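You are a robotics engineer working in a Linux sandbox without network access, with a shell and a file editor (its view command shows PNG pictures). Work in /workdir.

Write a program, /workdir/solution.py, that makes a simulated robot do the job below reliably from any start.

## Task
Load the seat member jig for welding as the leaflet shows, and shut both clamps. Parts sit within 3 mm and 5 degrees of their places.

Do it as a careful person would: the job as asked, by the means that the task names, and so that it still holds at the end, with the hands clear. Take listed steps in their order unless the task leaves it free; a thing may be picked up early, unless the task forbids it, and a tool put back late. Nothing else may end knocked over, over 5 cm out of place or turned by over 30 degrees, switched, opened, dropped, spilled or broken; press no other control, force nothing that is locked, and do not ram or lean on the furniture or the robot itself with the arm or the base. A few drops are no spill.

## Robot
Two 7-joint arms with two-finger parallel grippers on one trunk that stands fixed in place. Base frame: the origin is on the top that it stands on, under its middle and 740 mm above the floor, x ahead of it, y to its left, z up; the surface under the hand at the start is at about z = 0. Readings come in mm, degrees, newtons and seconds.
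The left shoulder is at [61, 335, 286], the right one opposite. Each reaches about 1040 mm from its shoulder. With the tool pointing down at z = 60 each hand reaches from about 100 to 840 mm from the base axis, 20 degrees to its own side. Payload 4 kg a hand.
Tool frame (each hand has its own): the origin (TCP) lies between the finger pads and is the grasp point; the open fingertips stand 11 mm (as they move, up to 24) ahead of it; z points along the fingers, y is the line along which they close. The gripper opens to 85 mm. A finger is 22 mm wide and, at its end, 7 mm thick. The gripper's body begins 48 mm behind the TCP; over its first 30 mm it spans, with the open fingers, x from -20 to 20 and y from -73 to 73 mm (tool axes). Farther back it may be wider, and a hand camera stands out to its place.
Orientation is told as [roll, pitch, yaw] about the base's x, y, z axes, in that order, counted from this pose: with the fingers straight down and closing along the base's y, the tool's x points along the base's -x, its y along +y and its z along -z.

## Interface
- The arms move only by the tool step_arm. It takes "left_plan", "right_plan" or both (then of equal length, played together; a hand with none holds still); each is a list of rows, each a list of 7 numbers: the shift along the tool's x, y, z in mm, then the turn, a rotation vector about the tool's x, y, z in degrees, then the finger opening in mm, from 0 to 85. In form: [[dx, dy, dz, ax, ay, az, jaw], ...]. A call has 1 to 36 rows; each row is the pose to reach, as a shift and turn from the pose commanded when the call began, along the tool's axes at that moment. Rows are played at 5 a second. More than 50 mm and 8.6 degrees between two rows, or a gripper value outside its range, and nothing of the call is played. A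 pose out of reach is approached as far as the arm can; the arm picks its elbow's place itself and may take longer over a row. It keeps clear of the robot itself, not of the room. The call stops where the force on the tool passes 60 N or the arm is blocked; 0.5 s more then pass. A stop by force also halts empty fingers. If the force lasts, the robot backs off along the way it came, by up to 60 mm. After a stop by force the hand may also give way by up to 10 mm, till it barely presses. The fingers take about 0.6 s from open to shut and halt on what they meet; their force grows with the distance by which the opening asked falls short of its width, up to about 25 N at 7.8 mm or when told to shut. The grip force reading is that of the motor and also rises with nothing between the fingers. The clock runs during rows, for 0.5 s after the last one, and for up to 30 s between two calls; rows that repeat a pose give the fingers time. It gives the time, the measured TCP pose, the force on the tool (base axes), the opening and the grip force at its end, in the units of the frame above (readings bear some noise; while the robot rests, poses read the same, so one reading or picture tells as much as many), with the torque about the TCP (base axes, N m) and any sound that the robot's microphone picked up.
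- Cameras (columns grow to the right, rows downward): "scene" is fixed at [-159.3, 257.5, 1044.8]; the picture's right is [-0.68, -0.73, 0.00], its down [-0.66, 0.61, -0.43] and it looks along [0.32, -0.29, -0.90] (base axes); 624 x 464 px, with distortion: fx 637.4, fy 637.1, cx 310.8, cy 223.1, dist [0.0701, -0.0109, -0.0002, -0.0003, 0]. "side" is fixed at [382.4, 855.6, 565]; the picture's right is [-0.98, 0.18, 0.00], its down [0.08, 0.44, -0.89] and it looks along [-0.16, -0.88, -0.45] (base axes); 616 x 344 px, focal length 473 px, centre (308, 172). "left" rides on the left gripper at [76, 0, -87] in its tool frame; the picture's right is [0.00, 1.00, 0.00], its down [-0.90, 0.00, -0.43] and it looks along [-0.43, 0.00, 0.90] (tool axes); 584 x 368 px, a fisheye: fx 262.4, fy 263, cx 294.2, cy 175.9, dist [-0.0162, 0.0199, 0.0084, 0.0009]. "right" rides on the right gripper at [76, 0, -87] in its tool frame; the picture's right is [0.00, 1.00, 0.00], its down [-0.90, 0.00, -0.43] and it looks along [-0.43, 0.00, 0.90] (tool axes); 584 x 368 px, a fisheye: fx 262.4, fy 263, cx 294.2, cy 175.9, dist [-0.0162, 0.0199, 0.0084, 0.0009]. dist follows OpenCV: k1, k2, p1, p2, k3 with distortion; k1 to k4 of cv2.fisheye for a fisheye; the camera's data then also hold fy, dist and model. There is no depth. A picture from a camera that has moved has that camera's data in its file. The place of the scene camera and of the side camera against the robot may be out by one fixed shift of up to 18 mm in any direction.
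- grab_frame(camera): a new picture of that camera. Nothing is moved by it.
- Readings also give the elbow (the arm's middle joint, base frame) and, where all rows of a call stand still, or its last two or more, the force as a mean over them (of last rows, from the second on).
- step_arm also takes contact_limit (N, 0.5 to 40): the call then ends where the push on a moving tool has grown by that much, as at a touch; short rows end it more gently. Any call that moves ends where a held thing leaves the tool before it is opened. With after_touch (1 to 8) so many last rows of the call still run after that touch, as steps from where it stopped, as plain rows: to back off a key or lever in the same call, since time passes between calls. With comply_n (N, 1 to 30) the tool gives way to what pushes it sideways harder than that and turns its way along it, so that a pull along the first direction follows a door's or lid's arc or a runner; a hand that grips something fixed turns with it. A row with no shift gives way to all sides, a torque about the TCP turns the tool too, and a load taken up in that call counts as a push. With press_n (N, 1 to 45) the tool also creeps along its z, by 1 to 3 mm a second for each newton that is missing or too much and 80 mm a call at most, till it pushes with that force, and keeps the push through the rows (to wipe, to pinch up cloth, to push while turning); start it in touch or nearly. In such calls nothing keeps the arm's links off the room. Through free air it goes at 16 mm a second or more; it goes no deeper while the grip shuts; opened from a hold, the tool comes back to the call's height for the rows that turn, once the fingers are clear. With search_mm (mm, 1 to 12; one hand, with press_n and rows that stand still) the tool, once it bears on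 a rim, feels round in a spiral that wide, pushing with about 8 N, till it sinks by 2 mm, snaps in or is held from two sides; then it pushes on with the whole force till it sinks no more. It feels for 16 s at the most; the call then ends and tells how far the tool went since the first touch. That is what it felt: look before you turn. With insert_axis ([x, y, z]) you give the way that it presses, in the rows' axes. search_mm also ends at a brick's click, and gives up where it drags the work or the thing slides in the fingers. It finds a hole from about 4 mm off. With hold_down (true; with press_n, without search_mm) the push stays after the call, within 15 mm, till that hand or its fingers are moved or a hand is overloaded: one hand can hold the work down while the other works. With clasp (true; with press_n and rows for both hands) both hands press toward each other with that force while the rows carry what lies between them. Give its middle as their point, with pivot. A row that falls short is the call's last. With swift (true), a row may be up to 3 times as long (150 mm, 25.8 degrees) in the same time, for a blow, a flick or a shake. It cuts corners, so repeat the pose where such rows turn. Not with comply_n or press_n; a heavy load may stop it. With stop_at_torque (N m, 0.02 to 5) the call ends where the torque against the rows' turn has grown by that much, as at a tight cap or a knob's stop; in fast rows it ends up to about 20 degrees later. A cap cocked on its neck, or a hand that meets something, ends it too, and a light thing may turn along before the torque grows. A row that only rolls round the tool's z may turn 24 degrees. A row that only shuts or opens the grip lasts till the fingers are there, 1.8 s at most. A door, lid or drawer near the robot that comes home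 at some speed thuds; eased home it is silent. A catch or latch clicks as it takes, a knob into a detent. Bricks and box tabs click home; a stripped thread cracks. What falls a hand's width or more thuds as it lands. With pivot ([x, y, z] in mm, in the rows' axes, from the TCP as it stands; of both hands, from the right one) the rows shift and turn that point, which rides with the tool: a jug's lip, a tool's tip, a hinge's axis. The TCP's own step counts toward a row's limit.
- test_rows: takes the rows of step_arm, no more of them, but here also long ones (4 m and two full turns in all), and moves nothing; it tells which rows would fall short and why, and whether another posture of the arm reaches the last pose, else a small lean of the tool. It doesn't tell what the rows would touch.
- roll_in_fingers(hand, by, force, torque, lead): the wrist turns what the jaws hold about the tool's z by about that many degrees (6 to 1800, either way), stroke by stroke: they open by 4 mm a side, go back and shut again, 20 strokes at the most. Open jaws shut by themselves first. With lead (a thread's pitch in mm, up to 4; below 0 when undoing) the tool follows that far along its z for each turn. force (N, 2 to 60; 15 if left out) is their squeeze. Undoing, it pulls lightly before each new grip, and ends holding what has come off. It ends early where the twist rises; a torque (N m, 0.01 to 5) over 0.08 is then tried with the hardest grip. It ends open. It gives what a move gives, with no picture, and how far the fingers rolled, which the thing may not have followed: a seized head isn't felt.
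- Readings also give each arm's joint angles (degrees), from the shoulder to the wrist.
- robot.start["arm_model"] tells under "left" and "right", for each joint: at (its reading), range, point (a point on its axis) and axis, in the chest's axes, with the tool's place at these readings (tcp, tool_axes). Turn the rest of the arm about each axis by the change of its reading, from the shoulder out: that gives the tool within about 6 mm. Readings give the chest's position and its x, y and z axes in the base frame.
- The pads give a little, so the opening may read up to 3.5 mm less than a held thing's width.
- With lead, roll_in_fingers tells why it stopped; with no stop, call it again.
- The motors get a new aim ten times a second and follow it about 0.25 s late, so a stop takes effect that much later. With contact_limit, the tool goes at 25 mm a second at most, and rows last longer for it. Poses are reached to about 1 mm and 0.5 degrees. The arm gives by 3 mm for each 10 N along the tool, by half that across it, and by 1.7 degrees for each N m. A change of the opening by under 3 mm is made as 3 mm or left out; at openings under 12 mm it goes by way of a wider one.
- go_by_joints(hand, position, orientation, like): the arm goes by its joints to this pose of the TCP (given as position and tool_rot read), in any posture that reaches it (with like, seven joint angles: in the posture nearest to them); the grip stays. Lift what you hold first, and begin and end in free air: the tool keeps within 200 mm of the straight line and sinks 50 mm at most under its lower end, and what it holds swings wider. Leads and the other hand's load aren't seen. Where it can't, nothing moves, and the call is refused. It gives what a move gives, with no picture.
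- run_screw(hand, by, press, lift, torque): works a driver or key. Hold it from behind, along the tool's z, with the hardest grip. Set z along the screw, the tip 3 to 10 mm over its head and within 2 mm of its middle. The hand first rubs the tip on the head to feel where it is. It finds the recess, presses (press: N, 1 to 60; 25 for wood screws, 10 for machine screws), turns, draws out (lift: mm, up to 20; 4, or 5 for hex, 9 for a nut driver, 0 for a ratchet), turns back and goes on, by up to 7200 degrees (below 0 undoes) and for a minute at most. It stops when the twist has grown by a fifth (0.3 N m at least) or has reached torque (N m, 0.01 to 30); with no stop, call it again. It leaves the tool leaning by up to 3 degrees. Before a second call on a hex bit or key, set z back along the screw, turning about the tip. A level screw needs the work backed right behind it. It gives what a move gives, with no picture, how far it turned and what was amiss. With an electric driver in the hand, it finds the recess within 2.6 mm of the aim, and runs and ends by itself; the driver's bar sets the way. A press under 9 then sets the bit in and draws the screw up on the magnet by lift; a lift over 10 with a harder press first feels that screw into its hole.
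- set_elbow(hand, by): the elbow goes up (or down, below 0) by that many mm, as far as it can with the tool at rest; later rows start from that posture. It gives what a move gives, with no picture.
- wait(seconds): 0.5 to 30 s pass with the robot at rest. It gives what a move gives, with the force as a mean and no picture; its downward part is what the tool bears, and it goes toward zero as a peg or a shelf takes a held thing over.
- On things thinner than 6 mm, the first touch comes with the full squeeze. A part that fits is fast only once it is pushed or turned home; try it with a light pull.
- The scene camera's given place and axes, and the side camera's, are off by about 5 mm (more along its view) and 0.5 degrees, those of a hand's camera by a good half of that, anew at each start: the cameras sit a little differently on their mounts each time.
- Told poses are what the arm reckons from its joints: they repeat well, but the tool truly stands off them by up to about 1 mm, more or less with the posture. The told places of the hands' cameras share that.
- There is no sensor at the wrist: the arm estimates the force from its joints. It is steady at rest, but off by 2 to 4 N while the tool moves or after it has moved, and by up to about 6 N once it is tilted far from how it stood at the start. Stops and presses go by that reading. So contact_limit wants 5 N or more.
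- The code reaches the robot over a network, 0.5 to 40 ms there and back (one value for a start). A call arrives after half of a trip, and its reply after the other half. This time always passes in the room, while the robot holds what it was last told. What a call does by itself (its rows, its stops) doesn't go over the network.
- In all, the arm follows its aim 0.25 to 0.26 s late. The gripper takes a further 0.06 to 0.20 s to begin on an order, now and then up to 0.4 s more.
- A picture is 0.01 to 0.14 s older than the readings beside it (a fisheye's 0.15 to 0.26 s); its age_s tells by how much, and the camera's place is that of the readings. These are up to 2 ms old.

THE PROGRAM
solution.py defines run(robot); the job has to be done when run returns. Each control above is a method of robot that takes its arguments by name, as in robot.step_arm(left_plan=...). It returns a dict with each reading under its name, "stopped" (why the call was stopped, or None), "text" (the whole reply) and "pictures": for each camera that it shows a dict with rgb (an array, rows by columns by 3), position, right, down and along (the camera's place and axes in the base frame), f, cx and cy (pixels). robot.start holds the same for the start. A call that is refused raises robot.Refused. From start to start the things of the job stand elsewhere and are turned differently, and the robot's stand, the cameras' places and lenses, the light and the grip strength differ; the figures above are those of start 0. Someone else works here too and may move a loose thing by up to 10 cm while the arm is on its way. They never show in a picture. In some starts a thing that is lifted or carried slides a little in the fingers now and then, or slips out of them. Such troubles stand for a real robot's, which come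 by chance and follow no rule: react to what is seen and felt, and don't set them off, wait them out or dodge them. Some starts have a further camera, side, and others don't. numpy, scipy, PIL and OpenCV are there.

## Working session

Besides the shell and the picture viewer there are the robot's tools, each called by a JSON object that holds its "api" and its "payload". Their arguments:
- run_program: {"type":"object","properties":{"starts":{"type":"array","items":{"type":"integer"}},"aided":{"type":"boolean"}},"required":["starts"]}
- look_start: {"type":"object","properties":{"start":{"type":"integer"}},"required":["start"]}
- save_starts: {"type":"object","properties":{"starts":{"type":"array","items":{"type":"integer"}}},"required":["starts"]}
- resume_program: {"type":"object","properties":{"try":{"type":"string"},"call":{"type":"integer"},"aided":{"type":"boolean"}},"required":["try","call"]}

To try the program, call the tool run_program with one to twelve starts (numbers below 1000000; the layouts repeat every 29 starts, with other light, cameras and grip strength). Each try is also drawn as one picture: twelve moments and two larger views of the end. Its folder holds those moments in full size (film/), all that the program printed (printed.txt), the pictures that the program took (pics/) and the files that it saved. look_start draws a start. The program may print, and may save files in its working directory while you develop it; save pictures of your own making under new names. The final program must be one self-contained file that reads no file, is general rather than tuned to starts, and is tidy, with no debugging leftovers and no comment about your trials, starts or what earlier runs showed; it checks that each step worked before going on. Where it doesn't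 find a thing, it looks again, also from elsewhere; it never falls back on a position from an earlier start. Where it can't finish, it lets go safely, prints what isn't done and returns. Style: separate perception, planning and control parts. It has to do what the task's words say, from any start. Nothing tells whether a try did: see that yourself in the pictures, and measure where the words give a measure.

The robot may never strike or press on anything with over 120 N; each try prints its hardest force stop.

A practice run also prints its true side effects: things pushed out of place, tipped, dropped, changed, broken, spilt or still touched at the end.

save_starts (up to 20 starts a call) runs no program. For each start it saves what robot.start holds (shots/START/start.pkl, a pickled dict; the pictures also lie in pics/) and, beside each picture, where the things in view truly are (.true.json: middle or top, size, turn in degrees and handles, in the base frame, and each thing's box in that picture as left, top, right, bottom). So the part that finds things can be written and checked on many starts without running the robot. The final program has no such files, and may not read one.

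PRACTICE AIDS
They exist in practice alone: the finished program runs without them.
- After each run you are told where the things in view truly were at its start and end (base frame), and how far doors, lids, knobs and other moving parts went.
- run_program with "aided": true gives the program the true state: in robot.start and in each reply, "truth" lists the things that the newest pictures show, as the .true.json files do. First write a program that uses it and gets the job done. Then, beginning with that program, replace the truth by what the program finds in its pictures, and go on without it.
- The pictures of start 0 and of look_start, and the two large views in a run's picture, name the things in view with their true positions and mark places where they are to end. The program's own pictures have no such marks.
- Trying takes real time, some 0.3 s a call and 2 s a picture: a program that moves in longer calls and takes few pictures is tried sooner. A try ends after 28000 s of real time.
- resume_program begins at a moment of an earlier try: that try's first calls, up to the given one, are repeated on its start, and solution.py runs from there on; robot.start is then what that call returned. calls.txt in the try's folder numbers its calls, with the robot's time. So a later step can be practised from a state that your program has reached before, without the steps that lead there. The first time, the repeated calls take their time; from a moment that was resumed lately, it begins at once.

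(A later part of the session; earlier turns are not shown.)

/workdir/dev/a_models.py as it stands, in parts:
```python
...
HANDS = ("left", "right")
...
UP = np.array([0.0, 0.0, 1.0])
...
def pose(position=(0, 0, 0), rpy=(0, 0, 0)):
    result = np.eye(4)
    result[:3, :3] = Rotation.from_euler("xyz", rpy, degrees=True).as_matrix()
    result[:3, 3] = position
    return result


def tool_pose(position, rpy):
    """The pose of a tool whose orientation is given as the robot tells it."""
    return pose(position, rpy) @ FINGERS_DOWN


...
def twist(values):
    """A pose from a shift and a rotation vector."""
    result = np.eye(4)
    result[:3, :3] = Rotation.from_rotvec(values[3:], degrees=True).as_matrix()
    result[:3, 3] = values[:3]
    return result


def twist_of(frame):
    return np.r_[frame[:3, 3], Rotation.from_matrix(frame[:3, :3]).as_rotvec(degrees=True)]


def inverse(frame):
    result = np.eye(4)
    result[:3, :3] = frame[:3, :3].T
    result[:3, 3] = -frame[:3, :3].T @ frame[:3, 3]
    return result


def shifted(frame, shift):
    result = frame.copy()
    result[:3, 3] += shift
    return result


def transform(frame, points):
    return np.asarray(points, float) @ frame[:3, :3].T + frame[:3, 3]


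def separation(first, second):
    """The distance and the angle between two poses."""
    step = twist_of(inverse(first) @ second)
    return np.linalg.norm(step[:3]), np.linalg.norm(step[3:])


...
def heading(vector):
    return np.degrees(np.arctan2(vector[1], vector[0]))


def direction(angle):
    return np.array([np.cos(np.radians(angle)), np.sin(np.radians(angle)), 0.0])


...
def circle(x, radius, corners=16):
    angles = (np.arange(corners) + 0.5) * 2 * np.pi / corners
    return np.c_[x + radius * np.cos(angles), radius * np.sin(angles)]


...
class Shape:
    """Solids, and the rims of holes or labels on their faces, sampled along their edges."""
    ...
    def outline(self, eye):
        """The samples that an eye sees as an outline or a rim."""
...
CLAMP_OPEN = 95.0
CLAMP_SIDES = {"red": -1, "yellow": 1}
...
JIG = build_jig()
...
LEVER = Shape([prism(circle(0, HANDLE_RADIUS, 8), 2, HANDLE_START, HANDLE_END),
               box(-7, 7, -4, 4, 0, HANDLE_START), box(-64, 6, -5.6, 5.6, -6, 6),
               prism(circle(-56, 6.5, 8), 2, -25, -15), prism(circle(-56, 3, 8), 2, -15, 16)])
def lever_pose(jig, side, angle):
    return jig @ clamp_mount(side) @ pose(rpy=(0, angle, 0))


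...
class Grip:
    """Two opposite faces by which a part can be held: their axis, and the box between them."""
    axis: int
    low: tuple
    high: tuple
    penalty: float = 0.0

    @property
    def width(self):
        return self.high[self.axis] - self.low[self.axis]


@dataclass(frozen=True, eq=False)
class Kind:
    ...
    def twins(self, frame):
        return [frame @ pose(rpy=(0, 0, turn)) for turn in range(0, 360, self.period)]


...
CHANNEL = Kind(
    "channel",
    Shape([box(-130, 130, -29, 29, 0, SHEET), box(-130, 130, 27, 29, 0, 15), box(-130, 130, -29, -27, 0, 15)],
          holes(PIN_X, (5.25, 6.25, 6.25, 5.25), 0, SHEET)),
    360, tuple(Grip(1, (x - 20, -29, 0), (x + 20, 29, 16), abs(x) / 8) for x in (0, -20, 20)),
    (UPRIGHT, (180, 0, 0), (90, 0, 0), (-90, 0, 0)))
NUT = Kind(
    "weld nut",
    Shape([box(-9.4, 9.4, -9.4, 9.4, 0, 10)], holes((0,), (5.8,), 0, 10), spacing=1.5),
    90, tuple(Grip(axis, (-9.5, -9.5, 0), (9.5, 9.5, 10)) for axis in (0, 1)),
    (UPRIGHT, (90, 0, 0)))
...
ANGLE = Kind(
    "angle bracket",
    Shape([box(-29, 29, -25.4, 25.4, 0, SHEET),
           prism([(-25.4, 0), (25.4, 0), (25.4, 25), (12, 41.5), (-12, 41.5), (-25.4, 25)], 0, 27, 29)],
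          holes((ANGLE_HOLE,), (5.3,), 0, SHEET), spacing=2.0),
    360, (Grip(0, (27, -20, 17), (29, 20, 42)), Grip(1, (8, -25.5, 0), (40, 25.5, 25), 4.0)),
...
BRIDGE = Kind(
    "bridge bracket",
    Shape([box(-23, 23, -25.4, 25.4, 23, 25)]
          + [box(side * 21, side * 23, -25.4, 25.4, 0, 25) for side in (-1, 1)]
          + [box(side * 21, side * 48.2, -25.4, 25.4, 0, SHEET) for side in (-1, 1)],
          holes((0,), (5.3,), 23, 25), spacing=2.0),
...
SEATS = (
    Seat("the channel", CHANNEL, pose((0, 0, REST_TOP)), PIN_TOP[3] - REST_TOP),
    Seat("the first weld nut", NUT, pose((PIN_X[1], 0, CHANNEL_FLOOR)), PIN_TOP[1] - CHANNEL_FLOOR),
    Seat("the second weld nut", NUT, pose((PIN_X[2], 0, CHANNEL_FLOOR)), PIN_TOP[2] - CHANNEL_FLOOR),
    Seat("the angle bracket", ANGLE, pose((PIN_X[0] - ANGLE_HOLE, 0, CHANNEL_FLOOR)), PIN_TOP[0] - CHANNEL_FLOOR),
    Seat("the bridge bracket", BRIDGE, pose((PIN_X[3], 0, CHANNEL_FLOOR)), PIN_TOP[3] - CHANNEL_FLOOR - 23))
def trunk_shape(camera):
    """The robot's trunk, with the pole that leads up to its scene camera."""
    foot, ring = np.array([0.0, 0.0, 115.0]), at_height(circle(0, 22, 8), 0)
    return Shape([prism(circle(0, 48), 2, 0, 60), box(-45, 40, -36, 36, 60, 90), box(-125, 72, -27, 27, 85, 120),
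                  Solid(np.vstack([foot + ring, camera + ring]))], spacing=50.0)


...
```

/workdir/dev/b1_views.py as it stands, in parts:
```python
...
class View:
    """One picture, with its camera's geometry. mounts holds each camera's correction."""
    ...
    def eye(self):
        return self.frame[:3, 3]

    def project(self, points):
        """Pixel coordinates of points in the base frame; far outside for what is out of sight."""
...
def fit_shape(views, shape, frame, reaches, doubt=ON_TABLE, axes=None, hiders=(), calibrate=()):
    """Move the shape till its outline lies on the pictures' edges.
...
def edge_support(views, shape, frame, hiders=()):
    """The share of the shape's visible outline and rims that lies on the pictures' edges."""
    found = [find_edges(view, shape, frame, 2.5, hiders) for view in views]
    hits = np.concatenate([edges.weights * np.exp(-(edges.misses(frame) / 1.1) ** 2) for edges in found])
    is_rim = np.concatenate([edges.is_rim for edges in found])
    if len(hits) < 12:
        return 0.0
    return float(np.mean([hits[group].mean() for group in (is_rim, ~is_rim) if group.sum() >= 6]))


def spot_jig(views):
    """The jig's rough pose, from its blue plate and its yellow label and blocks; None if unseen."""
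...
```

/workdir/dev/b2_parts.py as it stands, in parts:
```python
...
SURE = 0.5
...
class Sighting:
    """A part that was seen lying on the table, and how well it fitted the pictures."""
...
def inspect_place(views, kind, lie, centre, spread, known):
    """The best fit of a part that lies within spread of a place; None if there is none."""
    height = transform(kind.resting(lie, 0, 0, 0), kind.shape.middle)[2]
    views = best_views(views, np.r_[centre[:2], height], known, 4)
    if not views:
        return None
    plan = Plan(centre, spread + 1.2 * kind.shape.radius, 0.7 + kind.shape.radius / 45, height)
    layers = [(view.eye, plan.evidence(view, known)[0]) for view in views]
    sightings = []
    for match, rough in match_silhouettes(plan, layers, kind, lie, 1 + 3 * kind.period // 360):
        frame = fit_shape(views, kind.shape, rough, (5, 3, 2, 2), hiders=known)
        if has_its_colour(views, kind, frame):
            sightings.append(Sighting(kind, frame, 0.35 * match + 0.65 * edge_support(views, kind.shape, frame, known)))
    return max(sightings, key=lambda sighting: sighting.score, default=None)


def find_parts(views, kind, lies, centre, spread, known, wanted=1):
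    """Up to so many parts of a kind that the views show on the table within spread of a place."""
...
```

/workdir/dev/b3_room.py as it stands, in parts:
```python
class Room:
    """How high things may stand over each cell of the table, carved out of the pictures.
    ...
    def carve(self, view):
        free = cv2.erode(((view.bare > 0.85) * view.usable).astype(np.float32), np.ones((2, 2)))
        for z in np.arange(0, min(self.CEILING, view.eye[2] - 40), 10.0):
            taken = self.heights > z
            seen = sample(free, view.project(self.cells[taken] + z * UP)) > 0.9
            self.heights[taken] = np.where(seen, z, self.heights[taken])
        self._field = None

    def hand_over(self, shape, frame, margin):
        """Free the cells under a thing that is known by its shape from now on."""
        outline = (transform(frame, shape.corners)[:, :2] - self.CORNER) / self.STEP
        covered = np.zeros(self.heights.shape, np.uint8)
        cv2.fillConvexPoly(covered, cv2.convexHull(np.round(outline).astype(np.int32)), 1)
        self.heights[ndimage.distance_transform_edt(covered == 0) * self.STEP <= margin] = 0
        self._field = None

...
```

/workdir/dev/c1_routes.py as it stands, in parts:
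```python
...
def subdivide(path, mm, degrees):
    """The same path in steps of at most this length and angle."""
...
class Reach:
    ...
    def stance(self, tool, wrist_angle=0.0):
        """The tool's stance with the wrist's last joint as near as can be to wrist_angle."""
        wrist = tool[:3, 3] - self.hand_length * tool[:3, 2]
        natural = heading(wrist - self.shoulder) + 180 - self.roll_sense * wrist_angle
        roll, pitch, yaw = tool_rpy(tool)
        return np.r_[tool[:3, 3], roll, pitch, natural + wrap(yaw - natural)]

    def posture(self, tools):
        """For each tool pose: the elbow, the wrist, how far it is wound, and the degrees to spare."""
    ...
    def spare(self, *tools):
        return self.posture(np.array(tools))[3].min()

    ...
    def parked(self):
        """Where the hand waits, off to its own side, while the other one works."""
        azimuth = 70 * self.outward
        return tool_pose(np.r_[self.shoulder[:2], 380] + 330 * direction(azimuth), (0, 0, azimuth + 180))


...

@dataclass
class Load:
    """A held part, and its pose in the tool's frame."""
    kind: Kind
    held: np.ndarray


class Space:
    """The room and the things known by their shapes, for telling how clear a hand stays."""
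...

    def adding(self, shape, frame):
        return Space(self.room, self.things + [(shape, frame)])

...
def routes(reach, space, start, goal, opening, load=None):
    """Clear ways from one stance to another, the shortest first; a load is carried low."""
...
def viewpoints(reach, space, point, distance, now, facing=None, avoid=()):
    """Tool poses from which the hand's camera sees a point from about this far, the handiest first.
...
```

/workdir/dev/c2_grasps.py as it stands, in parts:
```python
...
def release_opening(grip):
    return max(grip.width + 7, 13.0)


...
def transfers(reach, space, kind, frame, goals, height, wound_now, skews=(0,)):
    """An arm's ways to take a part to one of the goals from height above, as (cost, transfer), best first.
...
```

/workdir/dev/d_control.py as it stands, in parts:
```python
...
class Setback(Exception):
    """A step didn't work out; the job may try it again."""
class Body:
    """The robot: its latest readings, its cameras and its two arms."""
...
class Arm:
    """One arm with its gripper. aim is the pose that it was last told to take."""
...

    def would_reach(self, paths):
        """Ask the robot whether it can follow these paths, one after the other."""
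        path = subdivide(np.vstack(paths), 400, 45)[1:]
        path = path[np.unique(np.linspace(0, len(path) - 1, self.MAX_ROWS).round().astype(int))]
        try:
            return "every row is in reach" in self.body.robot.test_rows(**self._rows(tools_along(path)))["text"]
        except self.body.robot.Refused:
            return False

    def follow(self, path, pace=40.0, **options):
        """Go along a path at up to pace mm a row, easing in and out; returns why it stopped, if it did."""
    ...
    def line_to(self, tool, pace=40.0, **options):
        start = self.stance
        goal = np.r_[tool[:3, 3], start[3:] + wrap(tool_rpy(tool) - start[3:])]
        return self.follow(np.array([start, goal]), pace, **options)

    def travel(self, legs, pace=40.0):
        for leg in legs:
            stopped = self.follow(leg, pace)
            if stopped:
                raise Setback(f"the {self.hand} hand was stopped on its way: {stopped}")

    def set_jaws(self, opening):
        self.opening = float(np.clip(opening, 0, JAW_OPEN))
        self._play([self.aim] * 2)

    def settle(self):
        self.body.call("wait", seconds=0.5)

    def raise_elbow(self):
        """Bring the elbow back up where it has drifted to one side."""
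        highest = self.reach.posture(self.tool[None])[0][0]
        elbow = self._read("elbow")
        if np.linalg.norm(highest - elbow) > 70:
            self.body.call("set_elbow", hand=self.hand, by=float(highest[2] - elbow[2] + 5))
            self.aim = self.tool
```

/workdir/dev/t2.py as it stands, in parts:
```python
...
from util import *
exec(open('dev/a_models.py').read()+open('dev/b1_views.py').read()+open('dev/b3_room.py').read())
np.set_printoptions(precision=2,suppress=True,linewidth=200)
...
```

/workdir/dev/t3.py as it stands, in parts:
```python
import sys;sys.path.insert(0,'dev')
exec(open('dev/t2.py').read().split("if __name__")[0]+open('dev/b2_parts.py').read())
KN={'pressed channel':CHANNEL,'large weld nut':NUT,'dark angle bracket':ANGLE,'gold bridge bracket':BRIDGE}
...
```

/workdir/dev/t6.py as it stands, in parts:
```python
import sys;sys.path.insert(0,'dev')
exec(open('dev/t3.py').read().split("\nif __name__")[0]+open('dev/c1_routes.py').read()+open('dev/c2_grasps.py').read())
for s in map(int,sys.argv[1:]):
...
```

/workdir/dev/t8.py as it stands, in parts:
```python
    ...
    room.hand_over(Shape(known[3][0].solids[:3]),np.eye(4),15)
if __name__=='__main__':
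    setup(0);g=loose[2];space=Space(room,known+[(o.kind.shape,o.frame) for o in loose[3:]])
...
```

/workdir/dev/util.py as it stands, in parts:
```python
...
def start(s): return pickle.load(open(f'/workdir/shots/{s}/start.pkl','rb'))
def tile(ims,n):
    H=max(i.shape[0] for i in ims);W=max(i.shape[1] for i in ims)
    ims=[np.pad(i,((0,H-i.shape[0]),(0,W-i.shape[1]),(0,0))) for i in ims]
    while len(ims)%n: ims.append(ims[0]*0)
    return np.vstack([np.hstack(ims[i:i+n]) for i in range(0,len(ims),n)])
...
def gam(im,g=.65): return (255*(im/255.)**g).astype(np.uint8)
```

```bash
cd /workdir; python - <<'EOF'
p='dev/b2_parts.py';s=open(p).read()
s=s.replace('''    kind: Kind
    frame: np.ndarray
    score: float
''','''    kind: Kind
    lie: tuple
    frame: np.ndarray
    score: float
''').replace("@dataclass\nclass Sighting","@dataclass(eq=False)\nclass Sighting")
s=s.replace('''            sightings.append(Sighting(kind, frame, 0.35 * match + 0.65 * edge_support(views, kind.shape, frame, known)))''','''            support = edge_support(views, kind.shape, frame, known)
            sightings.append(Sighting(kind, lie, frame, 0.35 * match + 0.65 * support))''')
s+='''

IN_FINGERS = np.array([6.0, 0.4, 6.0, 0.7, 8.0, 0.7])
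ON_PINS = np.array([3.0, 3.0, 3.0, 3.0, 3.0, 10.0])


def fit_held(view, kind, held, known):
    """A held part's pose in the tool's frame, where it may have slid or tipped; and the fit's support."""
    fits = []
    for x, z, tip in itertools.product((0, -5, 5), (0, 5), (0, -8, 8)):
        guess = view.tool @ twist((x, 0, z, 0, tip, 0)) @ held
        frame = fit_shape([view], kind.shape, guess, (7, 4, 3, 2), IN_FINGERS, view.tool, known)
        fits.append((edge_support([view], kind.shape, frame, known), inverse(view.tool) @ frame))
        if fits[0][0] > 0.75:
            break
    support, held = max(fits, key=lambda fit: fit[0])
    return held, support
'''
open(p,'w').write(s)
p='dev/c1_routes.py';s=open(p).read()
s=s.replace('''    def adding(self''','''    def adding(self''');open(p,'w').write(s)
p='dev/d_control.py';s=open(p).read()
s=s.replace('''    def would_reach(self, paths):
        """Ask the robot whether it can follow these paths, one after the other."""
        path = subdivide(np.vstack(paths), 400, 45)[1:]''','''    def would_reach(self, path):
        """Ask the robot whether it can follow this path."""
        path = subdivide(path, 400, 45)[1:]
        if not len(path):
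            return True''')
s=s.replace('''    def travel(self, legs, pace=40.0):
        for leg in legs:
            stopped = self.follow(leg, pace)
''','''    def travel(self, route, pace=40.0):
        for leg in zip(route, route[1:]):
            stopped = self.follow(np.array(leg), pace)
''')
open(p,'w').write(s)
EOF
cat > dev/b4_scene.py <<'EOF'


class Scene:
    """What is known of the work place: the jig, its clamps, the parts and the room."""

    def __init__(self, scene_camera):
        self.trunk = trunk_shape(scene_camera)
        self.room = Room()
        self.jig = None
        self.clamps = dict.fromkeys(CLAMP_SIDES, CLAMP_OPEN)
        self.loose, self.seated = [], {}
        self.jig_views = []

    def lever(self, clamp):
        return lever_pose(self.jig, CLAMP_SIDES[clamp], self.clamps[clamp])

    def on_jig(self, without=None):
        """The levers and the seated parts, as pairs of shape and pose."""
        return ([(LEVER, self.lever(clamp)) for clamp in self.clamps if clamp != without]
                + [(seat.kind.shape, frame) for seat, frame in self.seated.items() if seat is not without])

    def known(self, without=None):
        """All things that are known by their shapes, apart from one sighting, seat or clamp."""
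        things = [(self.trunk, np.eye(4))]
        if self.jig is not None:
            things += [(JIG, self.jig)] + self.on_jig(without)
        return things + [(part.kind.shape, part.frame) for part in self.loose if part is not without]

    def space(self, without=None):
        return Space(self.room, self.known(without))

    def find_jig(self, views):
        """Look for the jig in these views; tells whether it was found."""
        self.jig = spot_jig(views)
        if self.jig is None:
            return False
        self.jig_views = []
        self.refine_jig(views, (10, 8, 6, 4, 3, 2))
        if edge_support(views, JIG, self.jig, self.on_jig()) < 0.45:
            self.jig = None
            return False
        for shape, frame in [(JIG, self.jig), (Shape(self.trunk.solids[:3]), np.eye(4))] + self.on_jig():
            self.room.hand_over(shape, frame, 15)
        return True

    def refine_jig(self, views, reaches=(5, 4, 3, 2, 2)):
        """Fit the jig, and the cameras' mounts with it, to these views and to the earlier ones."""
        self.jig_views += views
        cameras = tuple({view.camera: None for view in self.jig_views})
        self.jig = fit_shape(self.jig_views, JIG, self.jig, reaches, hiders=self.on_jig(), calibrate=cameras)

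    def add_loose(self, parts):
        for part in parts:
            self.loose.append(part)
            self.room.hand_over(part.kind.shape, part.frame, 15)

    def lacking(self, kind):
        """How many parts of a kind are neither seated nor seen on the table."""
        return (sum(seat.kind is kind and seat not in self.seated for seat in SEATS)
                - sum(part.kind is kind for part in self.loose))

    def find_lacking(self, views, any_lie=False):
        centre = transform(self.jig, (-40, -80, 0))
        for kind in (CHANNEL, BRIDGE, ANGLE, NUT):
            for lies in (kind.lies[:1], kind.lies[1:])[:1 + any_lie]:
                if self.lacking(kind) > 0:
                    self.add_loose(find_parts(views, kind, lies, centre, 500, self.known(), self.lacking(kind)))
EOF
cat > dev/e_job.py <<'EOF'


# =============================================================================
# The job
# =============================================================================

# Places in the jig's frame that are looked at, to see the table all round it.
SURVEY = ((-270, 20), (-270, -180), (0, -200), (220, -180), (220, 10), (-30, -20))
SAFE_HEIGHT = 340.0


class Job:
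    def __init__(self, robot):
        self.body = Body(robot)
        self.start_pictures = robot.start["pictures"]
        self.scene = Scene(np.array(self.start_pictures["scene"]["position"], float))
        self.parked, self.calibrated = set(), set()

    # ----- getting about

    def go(self, arm, tool, space=None, load=None):
        """Take a clear route to a pose; tells whether there was one."""
        space = space or self.scene.space()
        opening = arm.opening if load is None else arm.width
        for route in itertools.islice(routes(arm.reach, space, arm.stance, arm.reach.stance(tool), opening, load), 3):
            if arm.would_reach(route):
                arm.travel(route, 40.0 if load is None else 25.0)
                return True
        return False

    def park(self, arm):
        if arm.hand not in self.parked and self.go(arm, arm.reach.parked()):
            self.parked.add(arm.hand)

    def use(self, hand):
        """Get the other arm out of the way, and return this one."""
        for arm in self.body.arms.values():
            if arm.hand != hand:
                self.park(arm)
        self.parked.discard(hand)
        return self.body.arms[hand]

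    def nearest_hand(self, point):
        return min(HANDS, key=lambda hand: np.linalg.norm((self.body.arms[hand].reach.shoulder - point)[:2]))

    # ----- looking

    def look(self, arm):
        arm.settle()
        return self.body.view(arm.hand)

    def look_at(self, arm, point, distance, facing=None, avoid=()):
        """Bring the hand's camera to where it sees a point; None if it can't get there."""
        for tool in itertools.islice(viewpoints(arm.reach, self.scene.space(), point, distance, arm.stance,
                                                facing, avoid), 12):
            if self.go(arm, tool):
                arm.raise_elbow()
                return self.look(arm)
        return None

    def calibrate(self, arm):
        """Show the jig to the hand's camera from three sides, to learn how the camera sits."""
        if arm.hand in self.calibrated:
            return
        self.calibrated.add(arm.hand)
        rings = []
        for along, across in itertools.product(range(-240, 241, 30), (0, -60, -120)):
            point = transform(self.scene.jig, (along, across, 200))
            outward = heading(point - arm.reach.shoulder)
            tools = [tool_pose(point + 20 * direction(outward + turn), (0, 0, outward + turn)) for turn in (70, 180, 290)]
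            rings.append((np.hypot(along, across) + 30 * max(0, 8 - arm.reach.spare(*tools)), tools))
        tools = min(rings, key=lambda ring: ring[0])[1]
        if abs(arm.reach.stance(tools[0])[5] - arm.stance[5]) > abs(arm.reach.stance(tools[-1])[5] - arm.stance[5]):
            tools.reverse()
        views = [self.look(arm) for tool in tools if self.go(arm, tool)]
        self.scene.refine_jig(views, (8, 5, 4, 3, 2, 2))
        return views

    def survey(self):
        """Find the jig, the parts and the free room."""
        views = [self.body.view(camera, self.start_pictures[camera]) for camera in ("scene", *HANDS)]
        for arm in self.body.arms.values():
            if arm.aim[2, 3] < SAFE_HEIGHT:
                arm.line_to(shifted(arm.aim, (SAFE_HEIGHT - arm.aim[2, 3]) * UP))
        if not self.scene.find_jig(views):
            raise Setback("the jig wasn't found")
        points = [transform(self.scene.jig, (*place, 0)) for place in SURVEY]
        for hand in HANDS:
            mine = [point for point in points if self.nearest_hand(point) == hand]
            if mine:
                arm = self.use(hand)
                found = [self.look_at(arm, point, 410, heading(self.scene.jig[:3, 1])) for point in mine]
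                found = [view for view in found if view]
                self.scene.refine_jig(found)
                for view in found:
                    self.scene.room.carve(view)
                views += found + self.calibrate(arm)
        for view in views:
            self.scene.room.carve(view)
        self.scene.find_lacking(views)

    # ----- moving parts

    def approach(self, part, goals, height, skews=(0,)):
        """Bring a hand over a part, ready to take it to one of the goals; None if no hand can."""
        space, plans = self.scene.space(part), []
        for arm in self.body.arms.values():
            options = transfers(arm.reach, space, part.kind, part.frame, goals, height, arm.wound, skews)
            first = next(options, None)
            if first:
                extra = 2 * (arm.hand in self.parked) + 4 * (arm.hand not in self.calibrated)
                plans.append((first[0] + extra, arm.hand, itertools.chain([first], options)))
        for _, hand, options in sorted(plans):
            arm, tried = self.use(hand), []
            self.calibrate(arm)
            for _, transfer in options:
                if len(tried) == 8:
                    break
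                if any(separation(transfer.pick, other.pick)[1] + separation(transfer.place, other.place)[1] < 15
                       for other in tried):
                    continue
                tried.append(transfer)
                hover, above = arm.reach.stance(transfer.hover), arm.reach.stance(transfer.above)
                pick, lifted = (np.r_[tool[:3, 3], hover[3:]] for tool in (transfer.pick, transfer.lifted))
                coming = next(routes(arm.reach, self.scene.space(), arm.stance, hover, transfer.gap), None)
                carrying = next(routes(arm.reach, space, lifted, above, transfer.grip.width, transfer.load), None)
                if coming is None or carrying is None:
                    continue
                if arm.would_reach(np.vstack([coming, pick, carrying, np.r_[transfer.place[:3, 3], above[3:]]])):
                    arm.opening = transfer.gap
                    arm.travel(coming)
                    return arm, transfer
        return None

    def take(self, part, goals, height, skews=(0,)):
        """Pick a part up; returns the arm and its transfer, or None if no hand can."""
        for _ in range(4):
            found = self.approach(part, goals, height, skews)
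            if found is None:
                return None
            arm, transfer = found
            view, known = self.look(arm), self.scene.known(part)
            seen = inspect_place([view], part.kind, part.lie, part.middle, 10, known)
            if seen is None or seen.score < SURE:
                self.scene.loose.remove(part)
                raise Setback(f"the {part.kind.name} is no longer where it was")
            before = part.frame
            part.frame = min(part.kind.twins(seen.frame), key=lambda twin: separation(twin, before)[1])
            distance, angle = separation(before, part.frame)
            if distance < 3 and angle < 6:
                break
        change = part.frame @ inverse(before)
        arm.line_to(change @ transfer.hover, 10)
        if arm.line_to(change @ transfer.pick, 5, contact_limit=10):
            raise Setback("the fingers met something on their way down")
        self.scene.loose.remove(part)
        held = inverse(arm.tool) @ part.frame
        arm.set_jaws(0)
        transfer.load.held[[0, 2], 3] = held[[0, 2], 3]
        if arm.line_to(shifted(arm.aim, 5 * UP), 4) or arm.line_to(change @ transfer.lifted, 12):
            raise Setback("lifting was stopped")
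        self.check_load(arm, transfer.load)
        return arm, transfer

    def check_load(self, arm, load):
        """See how the part sits in the fingers now; returns the view."""
        view = self.look(arm)
        load.held, support = fit_held(view, load.kind, load.held, [])
        if support < 0.3:
            raise Setback("the part isn't in the fingers")
        return view

    def insert(self, arm, transfer, seat):
        load = transfer.load
        if not self.go(arm, shifted(transfer.goal, (seat.entry + 12) * UP) @ inverse(load.held), load=load):
            raise Setback("no way to the jig")
        self.check_load(arm, load)
        place = transfer.goal @ inverse(load.held)
        arm.line_to(shifted(place, (seat.entry + 4) * UP), 6)
        stopped = arm.line_to(shifted(place, -1 * UP), 3, contact_limit=12)
        self.look(arm)
        arm.set_jaws(release_opening(transfer.grip))
        arm.line_to(shifted(arm.aim, (seat.entry + 25) * UP), 10)
        self.look(arm)
        self.scene.seated[seat] = self.scene.jig @ seat.place

    def load(self, seat):
        goals = seat.kind.twins(self.scene.jig @ seat.place)
        for part in [part for part in self.scene.loose if part.kind is seat.kind]:
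            taken = self.take(part, goals, seat.entry + 12)
            if taken:
                return self.insert(*taken, seat)
        raise Setback("no grasp")


def run(robot):
    job = Job(robot)
    job.survey()
    for seat in SEATS:
        job.load(seat)
EOF
python - <<'EOF'
p='/workdir/dev/d_control.py';s=open(p).read()
s=s.replace('''    @property
    def width(self):''','''    @property
    def wound(self):
        return float(self.reach.posture(self.aim[None])[2][0])

    @property
    def width(self):''');open(p,'w').write(s)
EOF
cat > dev/z_debug.py <<'EOF'


# ---------------- development logging (not part of the final program)
import pickle, sys, time, traceback
np.set_printoptions(precision=1, suppress=True, linewidth=200)
_LOG=[];_run=run;_J={}
def _stack():
    f=sys._getframe(2);n=[]
    while f:
        if f.f_code.co_name not in('call','_play','follow','wrapped','run','<module>','<listcomp>','view','_view','look','<lambda>') and 'self' in f.f_locals and type(f.f_locals['self']).__name__ in('Job','Arm'): n.append(f.f_code.co_name)
        f=f.f_back
    return '/'.join(n[::-1])
_oview=Body.view
def _view(self,camera,picture=None):
    tr=None
    if picture is None:
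        r=self.robot.grab_frame(camera=camera);picture=r['pictures'][camera];tr=r.get('truth')
    v=_oview(self,camera,picture);v.n=len(_LOG)
    pic=dict(picture);pic['rgb']=cv2.imencode('.png',picture['rgb'])[1]
    sc=_J['job'].scene if 'job' in _J else None
    _LOG.append(dict(cam=camera,tag=_stack(),pic=pic,tool=v.tool,width=self.arms[camera].width if camera in HANDS else None,truth=tr,mounts={k:m.copy() for k,m in self.mounts.items()},jig=sc and sc.jig,t=self.readings['t'],seated=sc and {s.name:f for s,f in sc.seated.items()},clamps=sc and dict(sc.clamps),loose=sc and [(p.kind.name,p.frame) for p in sc.loose]))
    return v
Body.view=_view
_ocall=Body.call
def _call(self,control,**a):
    s=_ocall(self,control,**a);r=self.readings
    h='left' if 'left_plan' in a else 'right' if 'right_plan' in a else a.get('hand')
    st=_stack();extra=[l for l in str(r.get('text','')).split('\n') if 'sound' in l.lower() or 'click' in l or 'thud' in l]
    if s or extra or (h and (st.endswith('set_jaws') or len(a)>1)):
        print(f"  t={r['t']:.0f} {st} {h} {[k for k in a if not k.endswith('plan')]}",*([np.array(r[h+'_position']),np.array(r[h+'_tool_rot']),'F',np.array(r[h+'_ft_force']),'w',r[h+'_gripper_width']] if h else []),(s or '')[:110],*[e[:150] for e in extra])
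    return s
Body.call=_call
_ofit=fit_held
def fit_held(view,kind,held,*a,**k):
    r=_ofit(view,kind,held,*a,**k);_LOG[view.n].update(kind=kind.name,held0=held.copy(),held1=r[0].copy())
    print(f'  #{view.n} held {kind.name} change',twist_of(r[0]@inverse(held)),'support',np.round(r[1],2));return r
_oins=inspect_place
def inspect_place(views,kind,lie,centre,*a,**k):
    r=_oins(views,kind,lie,centre,*a,**k)
    if len(views)==1 and r and sys._getframe(1).f_code.co_name!='<genexpr>': print(f'  #{views[0].n} inspect {kind.name}',r.middle-centre,round(float(r.score),2));_LOG[views[0].n].update(kind=kind.name,seen=r.frame)
    return r
_owr=Arm.would_reach
def _wr(self,path):
    r=_owr(self,path)
    if not r: print('  unreachable',_stack(),self.hand,path[-1].round())
    return r
Arm.would_reach=_wr
_oinit=Job.__init__
def _init(self,robot): _oinit(self,robot);_J['job']=self
Job.__init__=_init
def run(robot):
    t=time.process_time()
    try: _run(robot)
    except Exception: traceback.print_exc(file=sys.stdout)
    finally: pickle.dump(_LOG,open('log.pkl','wb'));print('cpu',round(time.process_time()-t))
EOF
cat > dev/build.sh <<'EOF'
#!/bin/bash
cd /workdir/dev; cat a_models.py b1_views.py b2_parts.py b3_room.py b4_scene.py c1_routes.py c2_grasps.py $(ls c3_*.py 2>/dev/null) d_control.py e_job.py > core.py
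cat core.py "$@" > ../solution.py; python -c "import ast;ast.parse(open('../solution.py').read())"; wc -l core.py
EOF
chmod +x dev/build.sh; dev/build.sh z_debug.py
```

```text
1543 core.py
```

{"api": "run_program", "payload": {"starts": [1], "aided": true}}

```text
start 1: the program ran to its end; ended at 100 s after 63 calls; force stops 0; side effects: none; picture: runs/009_start1/film.png
truly, at the start (base frame, mm): pressed channel middle [490.0, 244.0, 8.0], turned 60.0 degrees; dark angle bracket middle [270.0, 93.0, 21.0], turned 174.0 degrees; gold bridge bracket middle [697.0, 468.0, 13.0], turned 46.0 degrees; large weld nut middle [415.0, 9.0, 5.0], turned 65.0 degrees; large weld nut middle [320.0, 181.0, 5.0], turned -169.0 degrees; leaflet middle [348.0, 621.0, 133.0], turned 47.0 degrees; yellow hold-down clamp middle [583.0, 561.0, 75.0], turned to 95.0 degrees (shut 0.0, open 95.0); red hold-down clamp middle [287.0, 265.0, 74.0], turned to 95.0 degrees (shut 0.0, open 95.0); copper crown middle [194.0, -110.0, 11.0], turned 45.0 degrees; red scrap tray middle [145.0, 11.0, 14.0], turned 45.0 degrees
truly, at the end (base frame, mm): pressed channel middle [490.0, 244.0, 8.0], turned 60.0 degrees; dark angle bracket middle [270.0, 93.0, 21.0], turned 174.0 degrees; gold bridge bracket middle [697.0, 468.0, 13.0], turned 46.0 degrees; large weld nut middle [415.0, 9.0, 5.0], turned 65.0 degrees; large weld nut middle [320.0, 181.0, 5.0], turned -169.0 degrees; red hold-down clamp middle [287.0, 265.0, 74.0], turned to 95.0 degrees (shut 0.0, open 95.0); yellow hold-down clamp middle [583.0, 561.0, 75.0], turned to 95.0 degrees (shut 0.0, open 95.0); red scrap tray middle [145.0, 11.0, 14.0], turned 45.0 degrees; leaflet middle [348.0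, 621.0, 133.0], turned 47.0 degrees; copper crown middle [194.0, -110.0, 11.0], turned 45.0 degrees
truly, parts that move: yellow hold-down clamp turns from 0 (shut) to 95 (open) degrees: 95 at the start, 95 to 95 on the way, 95 at the end; red hold-down clamp turns from 0 (shut) to 95 (open) degrees: 95 at the start, 95 to 95 on the way, 95 at the end
  t=23 survey/look_at/raise_elbow left ['hand', 'by'] [240.4 225.5 323.6] [ -0.2  -0.1 134.9] F [-0.3 -0.3  0.2] w 85.1 
  #12 inspect channel [-11.1 -18.6  -0. ] 0.6
  #13 inspect channel [11.2 18.8  0. ] 0.77
  #14 inspect channel [-11.3 -19.2  -0. ] 0.59
  #15 inspect channel [ -8.3 -13.9  -0. ] 0.58
  t=100 load/take/line_to left ['contact_limit'] [470.3 210.8  75.6] [ 0.1  0.1 48.3] F [-0.2  1.8  0.1] w 80.5 
Traceback (most recent call last):
  File "solution.py", line 1596, in run
    try: _run(robot)
         ~~~~^^^^^^^
  File "solution.py", line 1543, in run
    job.load(seat)
    ~~~~~~~~^^^^^^
  File "solution.py", line 1533, in load
    taken = self.take(part, goals, seat.entry + 12)
  File "solution.py", line 1498, in take
    raise Setback("the fingers met something on their way down")
<run_path>.Setback: the fingers met something on their way down
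cpu 23
```

```bash
cd /workdir; tail -8 runs/009_start1/calls.txt | cut -c1-400; cat > dev/lg.py <<'EOF'
import sys,time;sys.path.insert(0,'/workdir/dev')
from util import *
import subprocess
subprocess.run('cd /workdir/dev; cat a_models.py b1_views.py b2_parts.py b3_room.py b4_scene.py c1_routes.py c2_grasps.py $(ls c3_*.py 2>/dev/null) d_control.py e_job.py > core.py',shell=True)
exec(open('/workdir/dev/core.py').read())
np.set_printoptions(precision=2,suppress=True,linewidth=200)
KINDS={k.name:k for k in (CHANNEL,NUT,ANGLE,BRIDGE)}
def getlog(run):
    L=pickle.load(open(run if run.endswith('.pkl') else f'/workdir/runs/{run}/log.pkl','rb'))
    for l in L: l['pic']['rgb']=cv2.imdecode(l['pic']['rgb'],1)
    return L
def mkview(l,mounts=None): return View(l['cam'],l['pic'],l['mounts'] if mounts is None else mounts,l['tool'],l['width'] or 85)
def draw(v,things,z=2,crop=None,text=''):
    im=cv2.resize(gam(v.rgb.astype(np.uint8)[:,:,::-1],.75),None,fx=z,fy=z,interpolation=cv2.INTER_CUBIC)
    for (shape,f),c in zip(things,[(0,0,255),(255,0,255),(0,255,255),(255,255,0)]*3):
        P=transform(f,shape.points[shape.outline(transform(inverse(f),v.eye))])
        for p in v.project(P): cv2.circle(im,tuple(((p+.5)*z*8-4).astype(int)),7,c,-1,cv2.LINE_AA,3)
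    if crop is not None:
        c,hw,hh=crop;u=((v.project(c)+.5)*z).astype(int);pad=2000
        im=np.pad(im,((hh,hh),(hw,hw),(0,0)))[np.clip(u[1],0,im.shape[0]):,np.clip(u[0],0,im.shape[1]):][:2*hh,:2*hw].copy()
    cv2.putText(im,text,(5,15),0,.5,(0,255,255));return im
def things_of(l):
    T=l['truth'] or [];return T['things'] if isinstance(T,dict) else T
if __name__=='__main__':
    L=getlog(sys.argv[1]);ims=[];z=float(sys.argv[2])
    for n in map(int,sys.argv[3:]):
        l=L[n];v=mkview(l);th=[]
        if 'seen' in l: th.append((KINDS[l['kind']].shape,l['seen']))
        if 'held1' in l: th.append((KINDS[l['kind']].shape,l['tool']@l['held1']))
        ims.append(draw(v,th,z,text=f"#{n} {l['tag']}"))
    cv2.imwrite('/workdir/pics/a.png',tile(ims,max(1,int(1800/584/z))))
EOF
python dev/lg.py 009_start1 1.5 12 13 14 15
```

```text
56 81.6 s grab_frame
57 84.8 s test_rows
58 85.7 s step_arm
59 86.7 s wait
60 86.7 s grab_frame
61 94.8 s step_arm
62 99.5 s step_arm
63 100.4 s step_arm
```

View /workdir/pics/a.png

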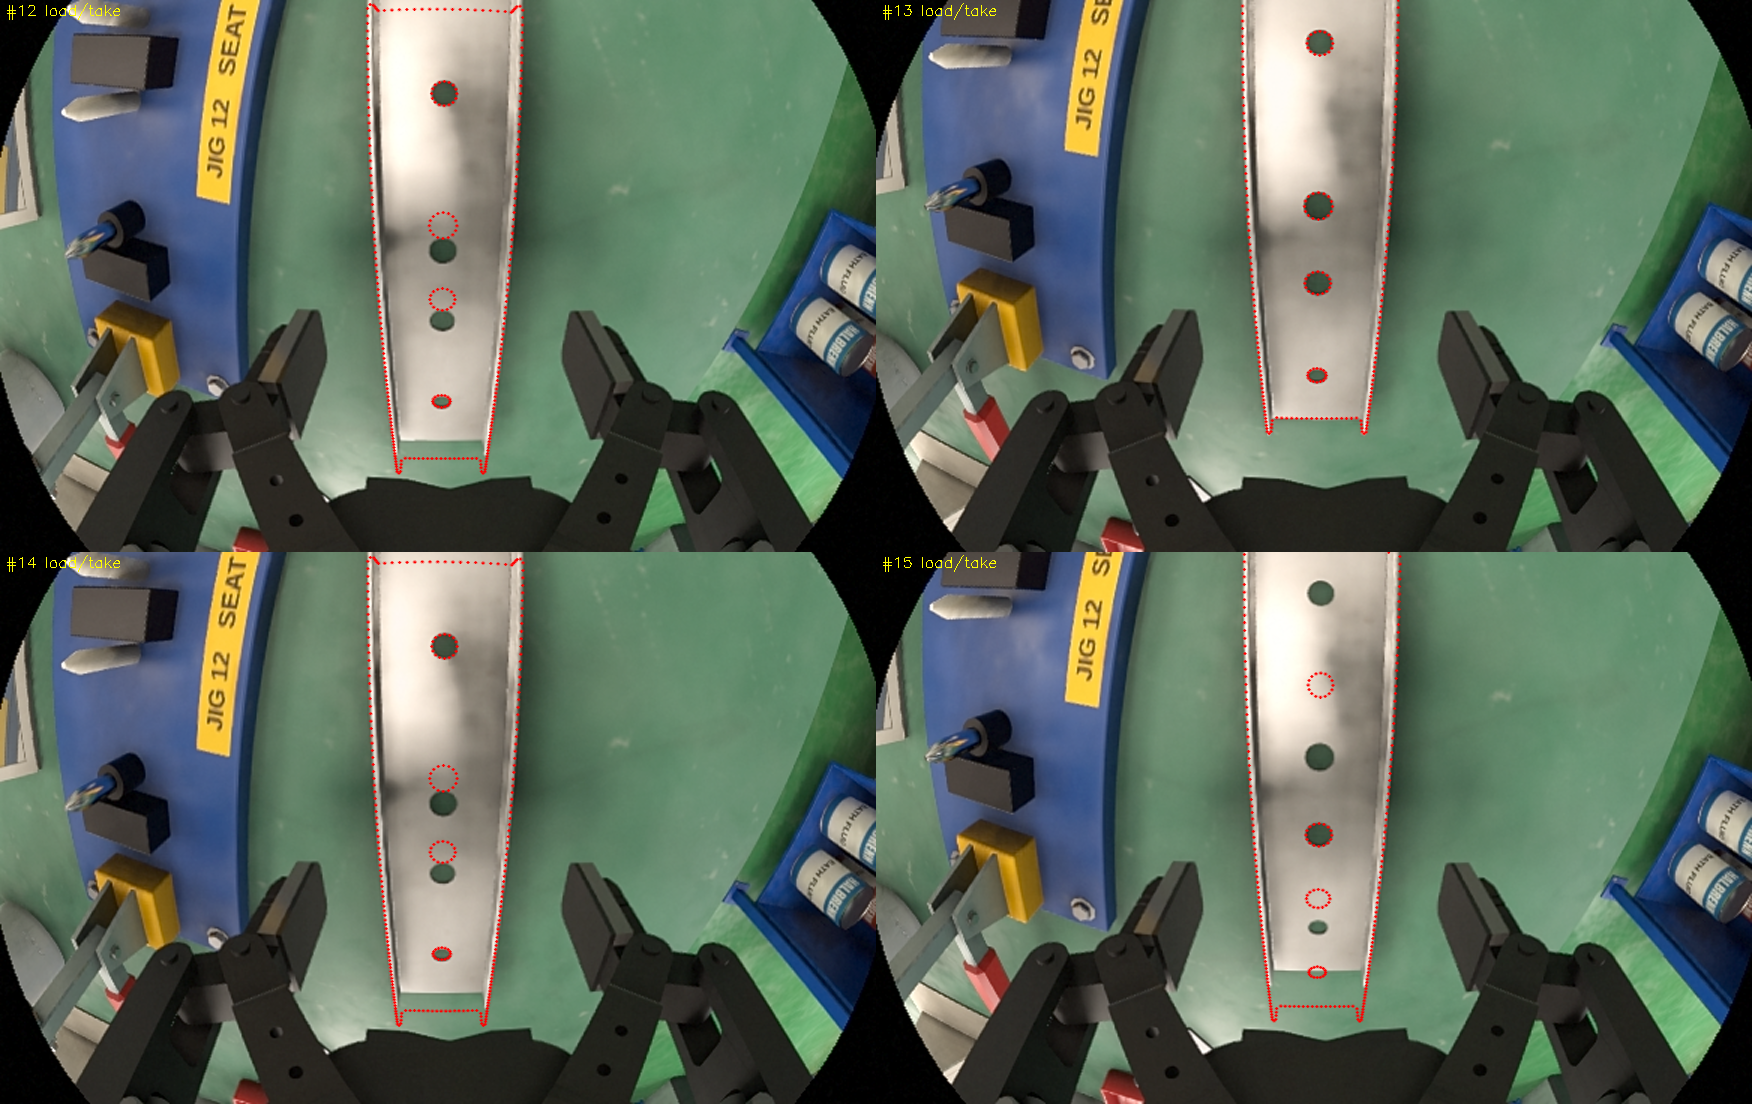

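```bash
cd /workdir; python - <<'EOF'
p='dev/b1_views.py';s=open(p).read()
s=s.replace('''    return float(np.mean([hits[group].mean() for group in (is_rim, ~is_rim) if group.sum() >= 6]))''','''    shares = [hits[group].mean() for group in (is_rim, ~is_rim) if group.sum() >= 6]
    return float(0.6 * min(shares) + 0.4 * np.mean(shares))''')
s=s.replace('''"""The share of the shape's visible outline and rims that lies on the pictures' edges."""''','''"""The share of the shape's visible outline and rims that lies on edges; the worse of the two counts more."""''')
open(p,'w').write(s)
p='dev/b2_parts.py';s=open(p).read()
s=s.replace('''

IN_FINGERS =''','''

def confirm_part(view, part, known):
    """The part's pose from close by, if it still lies where it was seen; else None."""
    frame = fit_shape([view], part.kind.shape, part.frame, (8, 5, 3, 2), hiders=known)
    distance, angle = separation(part.frame, frame)
    in_place = distance < 6 and angle < 10 and edge_support([view], part.kind.shape, frame, known) > 0.42
    return frame if in_place else None


IN_FINGERS =''')
open(p,'w').write(s)
p='dev/e_job.py';s=open(p).read()
a=s.index("        for _ in range(4):\n            found = self.approach");b=s.index("        if arm.line_to(change @ transfer.pick")
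s=s[:a]+'''        found = self.approach(part, goals, height, skews)
        if found is None:
            return None
        arm, transfer = found
        frame = confirm_part(self.look(arm), part, self.scene.known(part))
        if frame is None:
            self.scene.loose.remove(part)
            raise Setback(f"the {part.kind.name} is no longer where it was")
        change, part.frame = frame @ inverse(part.frame), frame
        arm.line_to(change @ transfer.hover, 10)
'''+s[b:]
open(p,'w').write(s)
p='dev/z_debug.py';s=open(p).read()
a=s.index("_oins=inspect_place");b=s.index("_owr=")
s=s[:a]+'''_ocon=confirm_part
def confirm_part(view,part,known):
    r=_ocon(view,part,known);f=fit_shape([view],part.kind.shape,part.frame,(8,5,3,2),hiders=known)
    print(f'  #{view.n} confirm {part.kind.name}',twist_of(inverse(part.frame)@f),round(edge_support([view],part.kind.shape,f,known),2));_LOG[view.n].update(kind=part.kind.name,seen=f)
    return r
'''+s[b:]
open(p,'w').write(s)
EOF
python dev/t3.py 0 3 25 28; dev/build.sh z_debug.py
```

```text
0 channel 1.7 0.63(-0.5,0.4,-0.0)
0 weld nut 0.6 0.69(-0.6,-0.1,-2.0) 0.53(-0.9,1.4,5.5)
0 angle bracket 1.4 0.74(0.4,1.2,-0.4)
0 bridge bracket 0.8 0.62(1.0,-0.9,0.7)
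3 channel 1.8 0.64(-0.5,-0.1,-0.3)
3 weld nut 0.5 0.72(-0.5,-1.4,0.5) 0.61(-1.3,-1.1,-0.3)
3 angle bracket 1.4 0.74(-0.4,-0.5,0.5)
3 bridge bracket 0.9 0.83(-0.3,-0.1,-0.0)
25 channel 1.6 0.60(0.3,-0.1,-0.1)
25 weld nut 0.5 0.66(1.3,-0.4,3.4) 0.65(1.2,0.1,0.9)
25 angle bracket 1.4 0.74(1.2,-0.3,-0.2)
25 bridge bracket 0.9 0.76(0.7,0.1,0.4)
28 channel 1.6 0.70(-0.6,-0.4,0.4)
28 weld nut 0.5 0.64(0.5,0.3,0.5) 0.64(0.6,0.6,-0.7)
28 angle bracket 1.4 0.70(0.2,1.0,-0.1)
28 bridge bracket 0.9 0.71(0.6,-0.9,0.7)
1545 core.py
```

{"api": "run_program", "payload": {"starts": [1], "aided": true}}

```text
start 1: the program ran to its end; ended at 225 s after 155 calls; force stops 0; side effects: none; picture: runs/010_start1/film.png
truly, at the start (base frame, mm): pressed channel middle [490.0, 244.0, 8.0], turned 60.0 degrees; dark angle bracket middle [270.0, 93.0, 21.0], turned 174.0 degrees; gold bridge bracket middle [697.0, 468.0, 13.0], turned 46.0 degrees; large weld nut middle [415.0, 9.0, 5.0], turned 65.0 degrees; large weld nut middle [320.0, 181.0, 5.0], turned -169.0 degrees; leaflet middle [348.0, 621.0, 133.0], turned 47.0 degrees; yellow hold-down clamp middle [583.0, 561.0, 75.0], turned to 95.0 degrees (shut 0.0, open 95.0); red hold-down clamp middle [287.0, 265.0, 74.0], turned to 95.0 degrees (shut 0.0, open 95.0); copper crown middle [194.0, -110.0, 11.0], turned 45.0 degrees; red scrap tray middle [145.0, 11.0, 14.0], turned 45.0 degrees
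truly, at the end (base frame, mm): pressed channel middle [435.0, 413.0, 44.0], turned 45.0 degrees; dark angle bracket middle [366.0, 345.0, 60.0], turned 45.0 degrees; gold bridge bracket middle [566.0, 389.0, 13.0], turned 61.0 degrees; large weld nut middle [437.0, 415.0, 43.0], turned 135.0 degrees; large weld nut middle [410.0, 388.0, 43.0], turned -135.0 degrees; yellow hold-down clamp middle [583.0, 561.0, 75.0], turned to 95.0 degrees (shut 0.0, open 95.0); leaflet middle [348.0, 621.0, 133.0], turned 47.0 degrees; red hold-down clamp middle [287.0, 265.0, 74.0], turned to 95.0 degrees (shut 0.0, open 95.0)
truly, parts that move: yellow hold-down clamp turns from 0 (shut) to 95 (open) degrees: 95 at the start, 95 to 95 on the way, 95 at the end; red hold-down clamp turns from 0 (shut) to 95 (open) degrees: 95 at the start, 95 to 95 on the way, 95 at the end
d nut change [ 1.4  0.1  6.2 -0.1 -8.9 -0. ] support 0.75
  t=160 load/insert/line_to left ['contact_limit'] [437.5 415.9  67.4] [   0.     0.1 -134.9] F [-3.1 -2.   0.7] w 18.7 
  t=163 load/insert/set_jaws left [] [438.2 416.9  67.4] [   0.     0.4 -134.9] F [0.4 1.8 0.9] w 26.5 
  #27 confirm angle bracket [-0.2 -0.1  0.   0.  -0.  -0. ] 0.7
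  t=180 load/take/line_to left ['contact_limit'] [243.5  95.2  43.2] [  0.1   0.1 -95.7] F [0.5 0.9 0. ] w 23.2 
  t=181 load/take/set_jaws left [] [243.8  95.5  43.1] [ -0.1  -0.2 -95.7] F [-1.4  1.2  0.7] w 3.2 
  #28 held angle bracket change [-0.2  0.1 -0.7 -0.1  0.7 -0.1] support 0.83
  #29 held angle bracket change [-0.5 -0.  -0.2  0.2  0.8  0.1] support 0.75
  t=200 load/insert/line_to left ['contact_limit'] [386.  364.2  81.9] [ -0.1  -1.1 135.1] F [-2.9 -0.5  6.9] w 3.2 
  t=203 load/insert/set_jaws left [] [386.  364.2  81.9] [ -0.1  -1.2 135. ] F [-0.3  0.3  0.1] w 12.8 
  #32 confirm bridge bracket [-0.6  0.3 -0.   0.  -0.   0. ] 0.7
  t=214 load/take/line_to left ['contact_limit'] [697.1 468.2  26.5] [  0.2   0.2 136. ] F [-1.1  1.3 -0.3] w 68.4 
  t=216 load/take/set_jaws left [] [697.  468.2  26.4] [  0.2   0.2 136. ] F [-0.8  0.6 -0.8] w 48.1 
  #33 held bridge bracket change [ 1.2  0.2 -0.8  0.1 -0.5 -0.1] support 0.75
  t=225 load/insert/go/travel left [] [518.9 435.7  96.8] [  0.    0.8 135. ] F [-0.6 -0.6 -0.3] w 0.0 stopped in row 8 (left hand): the held thing left the tool; the commanded pose is now the measured one
Traceback (most recent call last):
  File "solution.py", line 1598, in run
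    try: _run(robot)
         ~~~~^^^^^^^
  File "solution.py", line 1545, in run
    job.load(seat)
    ~~~~~~~~^^^^^^
  File "solution.py", line 1537, in load
    return self.insert(*taken, seat)
           ~~~~~~~~~~~^^^^^^^^^^^^^^
  File "solution.py", line 1520, in insert
    if not self.go(arm, shifted(transfer.goal, (seat.entry + 12) * UP) @ inverse(load.held), load=load):
           ~~~~~~~^^^^^^^^^^^^^^^^^^^^^^^^^^^^^^^^^^^^^^^^^^^^^^^^^^^^^^^^^^^^^^^^^^^^^^^^^^^^^^^^^^^^^
  File "solution.py", line 1379, in go
    arm.travel(route, 40.0 if load is None else 25.0)
    ~~~~~~~~~~^^^^^^^^^^^^^^^^^^^^^^^^^^^^^^^^^^^^^^^
  File "solution.py", line 1337, in travel
    raise Setback(f"the {self.hand} hand was stopped on its way: {stopped}")
<run_path>.Setback: the left hand was stopped on its way: stopped in row 8 (left hand): the held thing left the tool; the commanded pose is now the measured one
cpu 25
```

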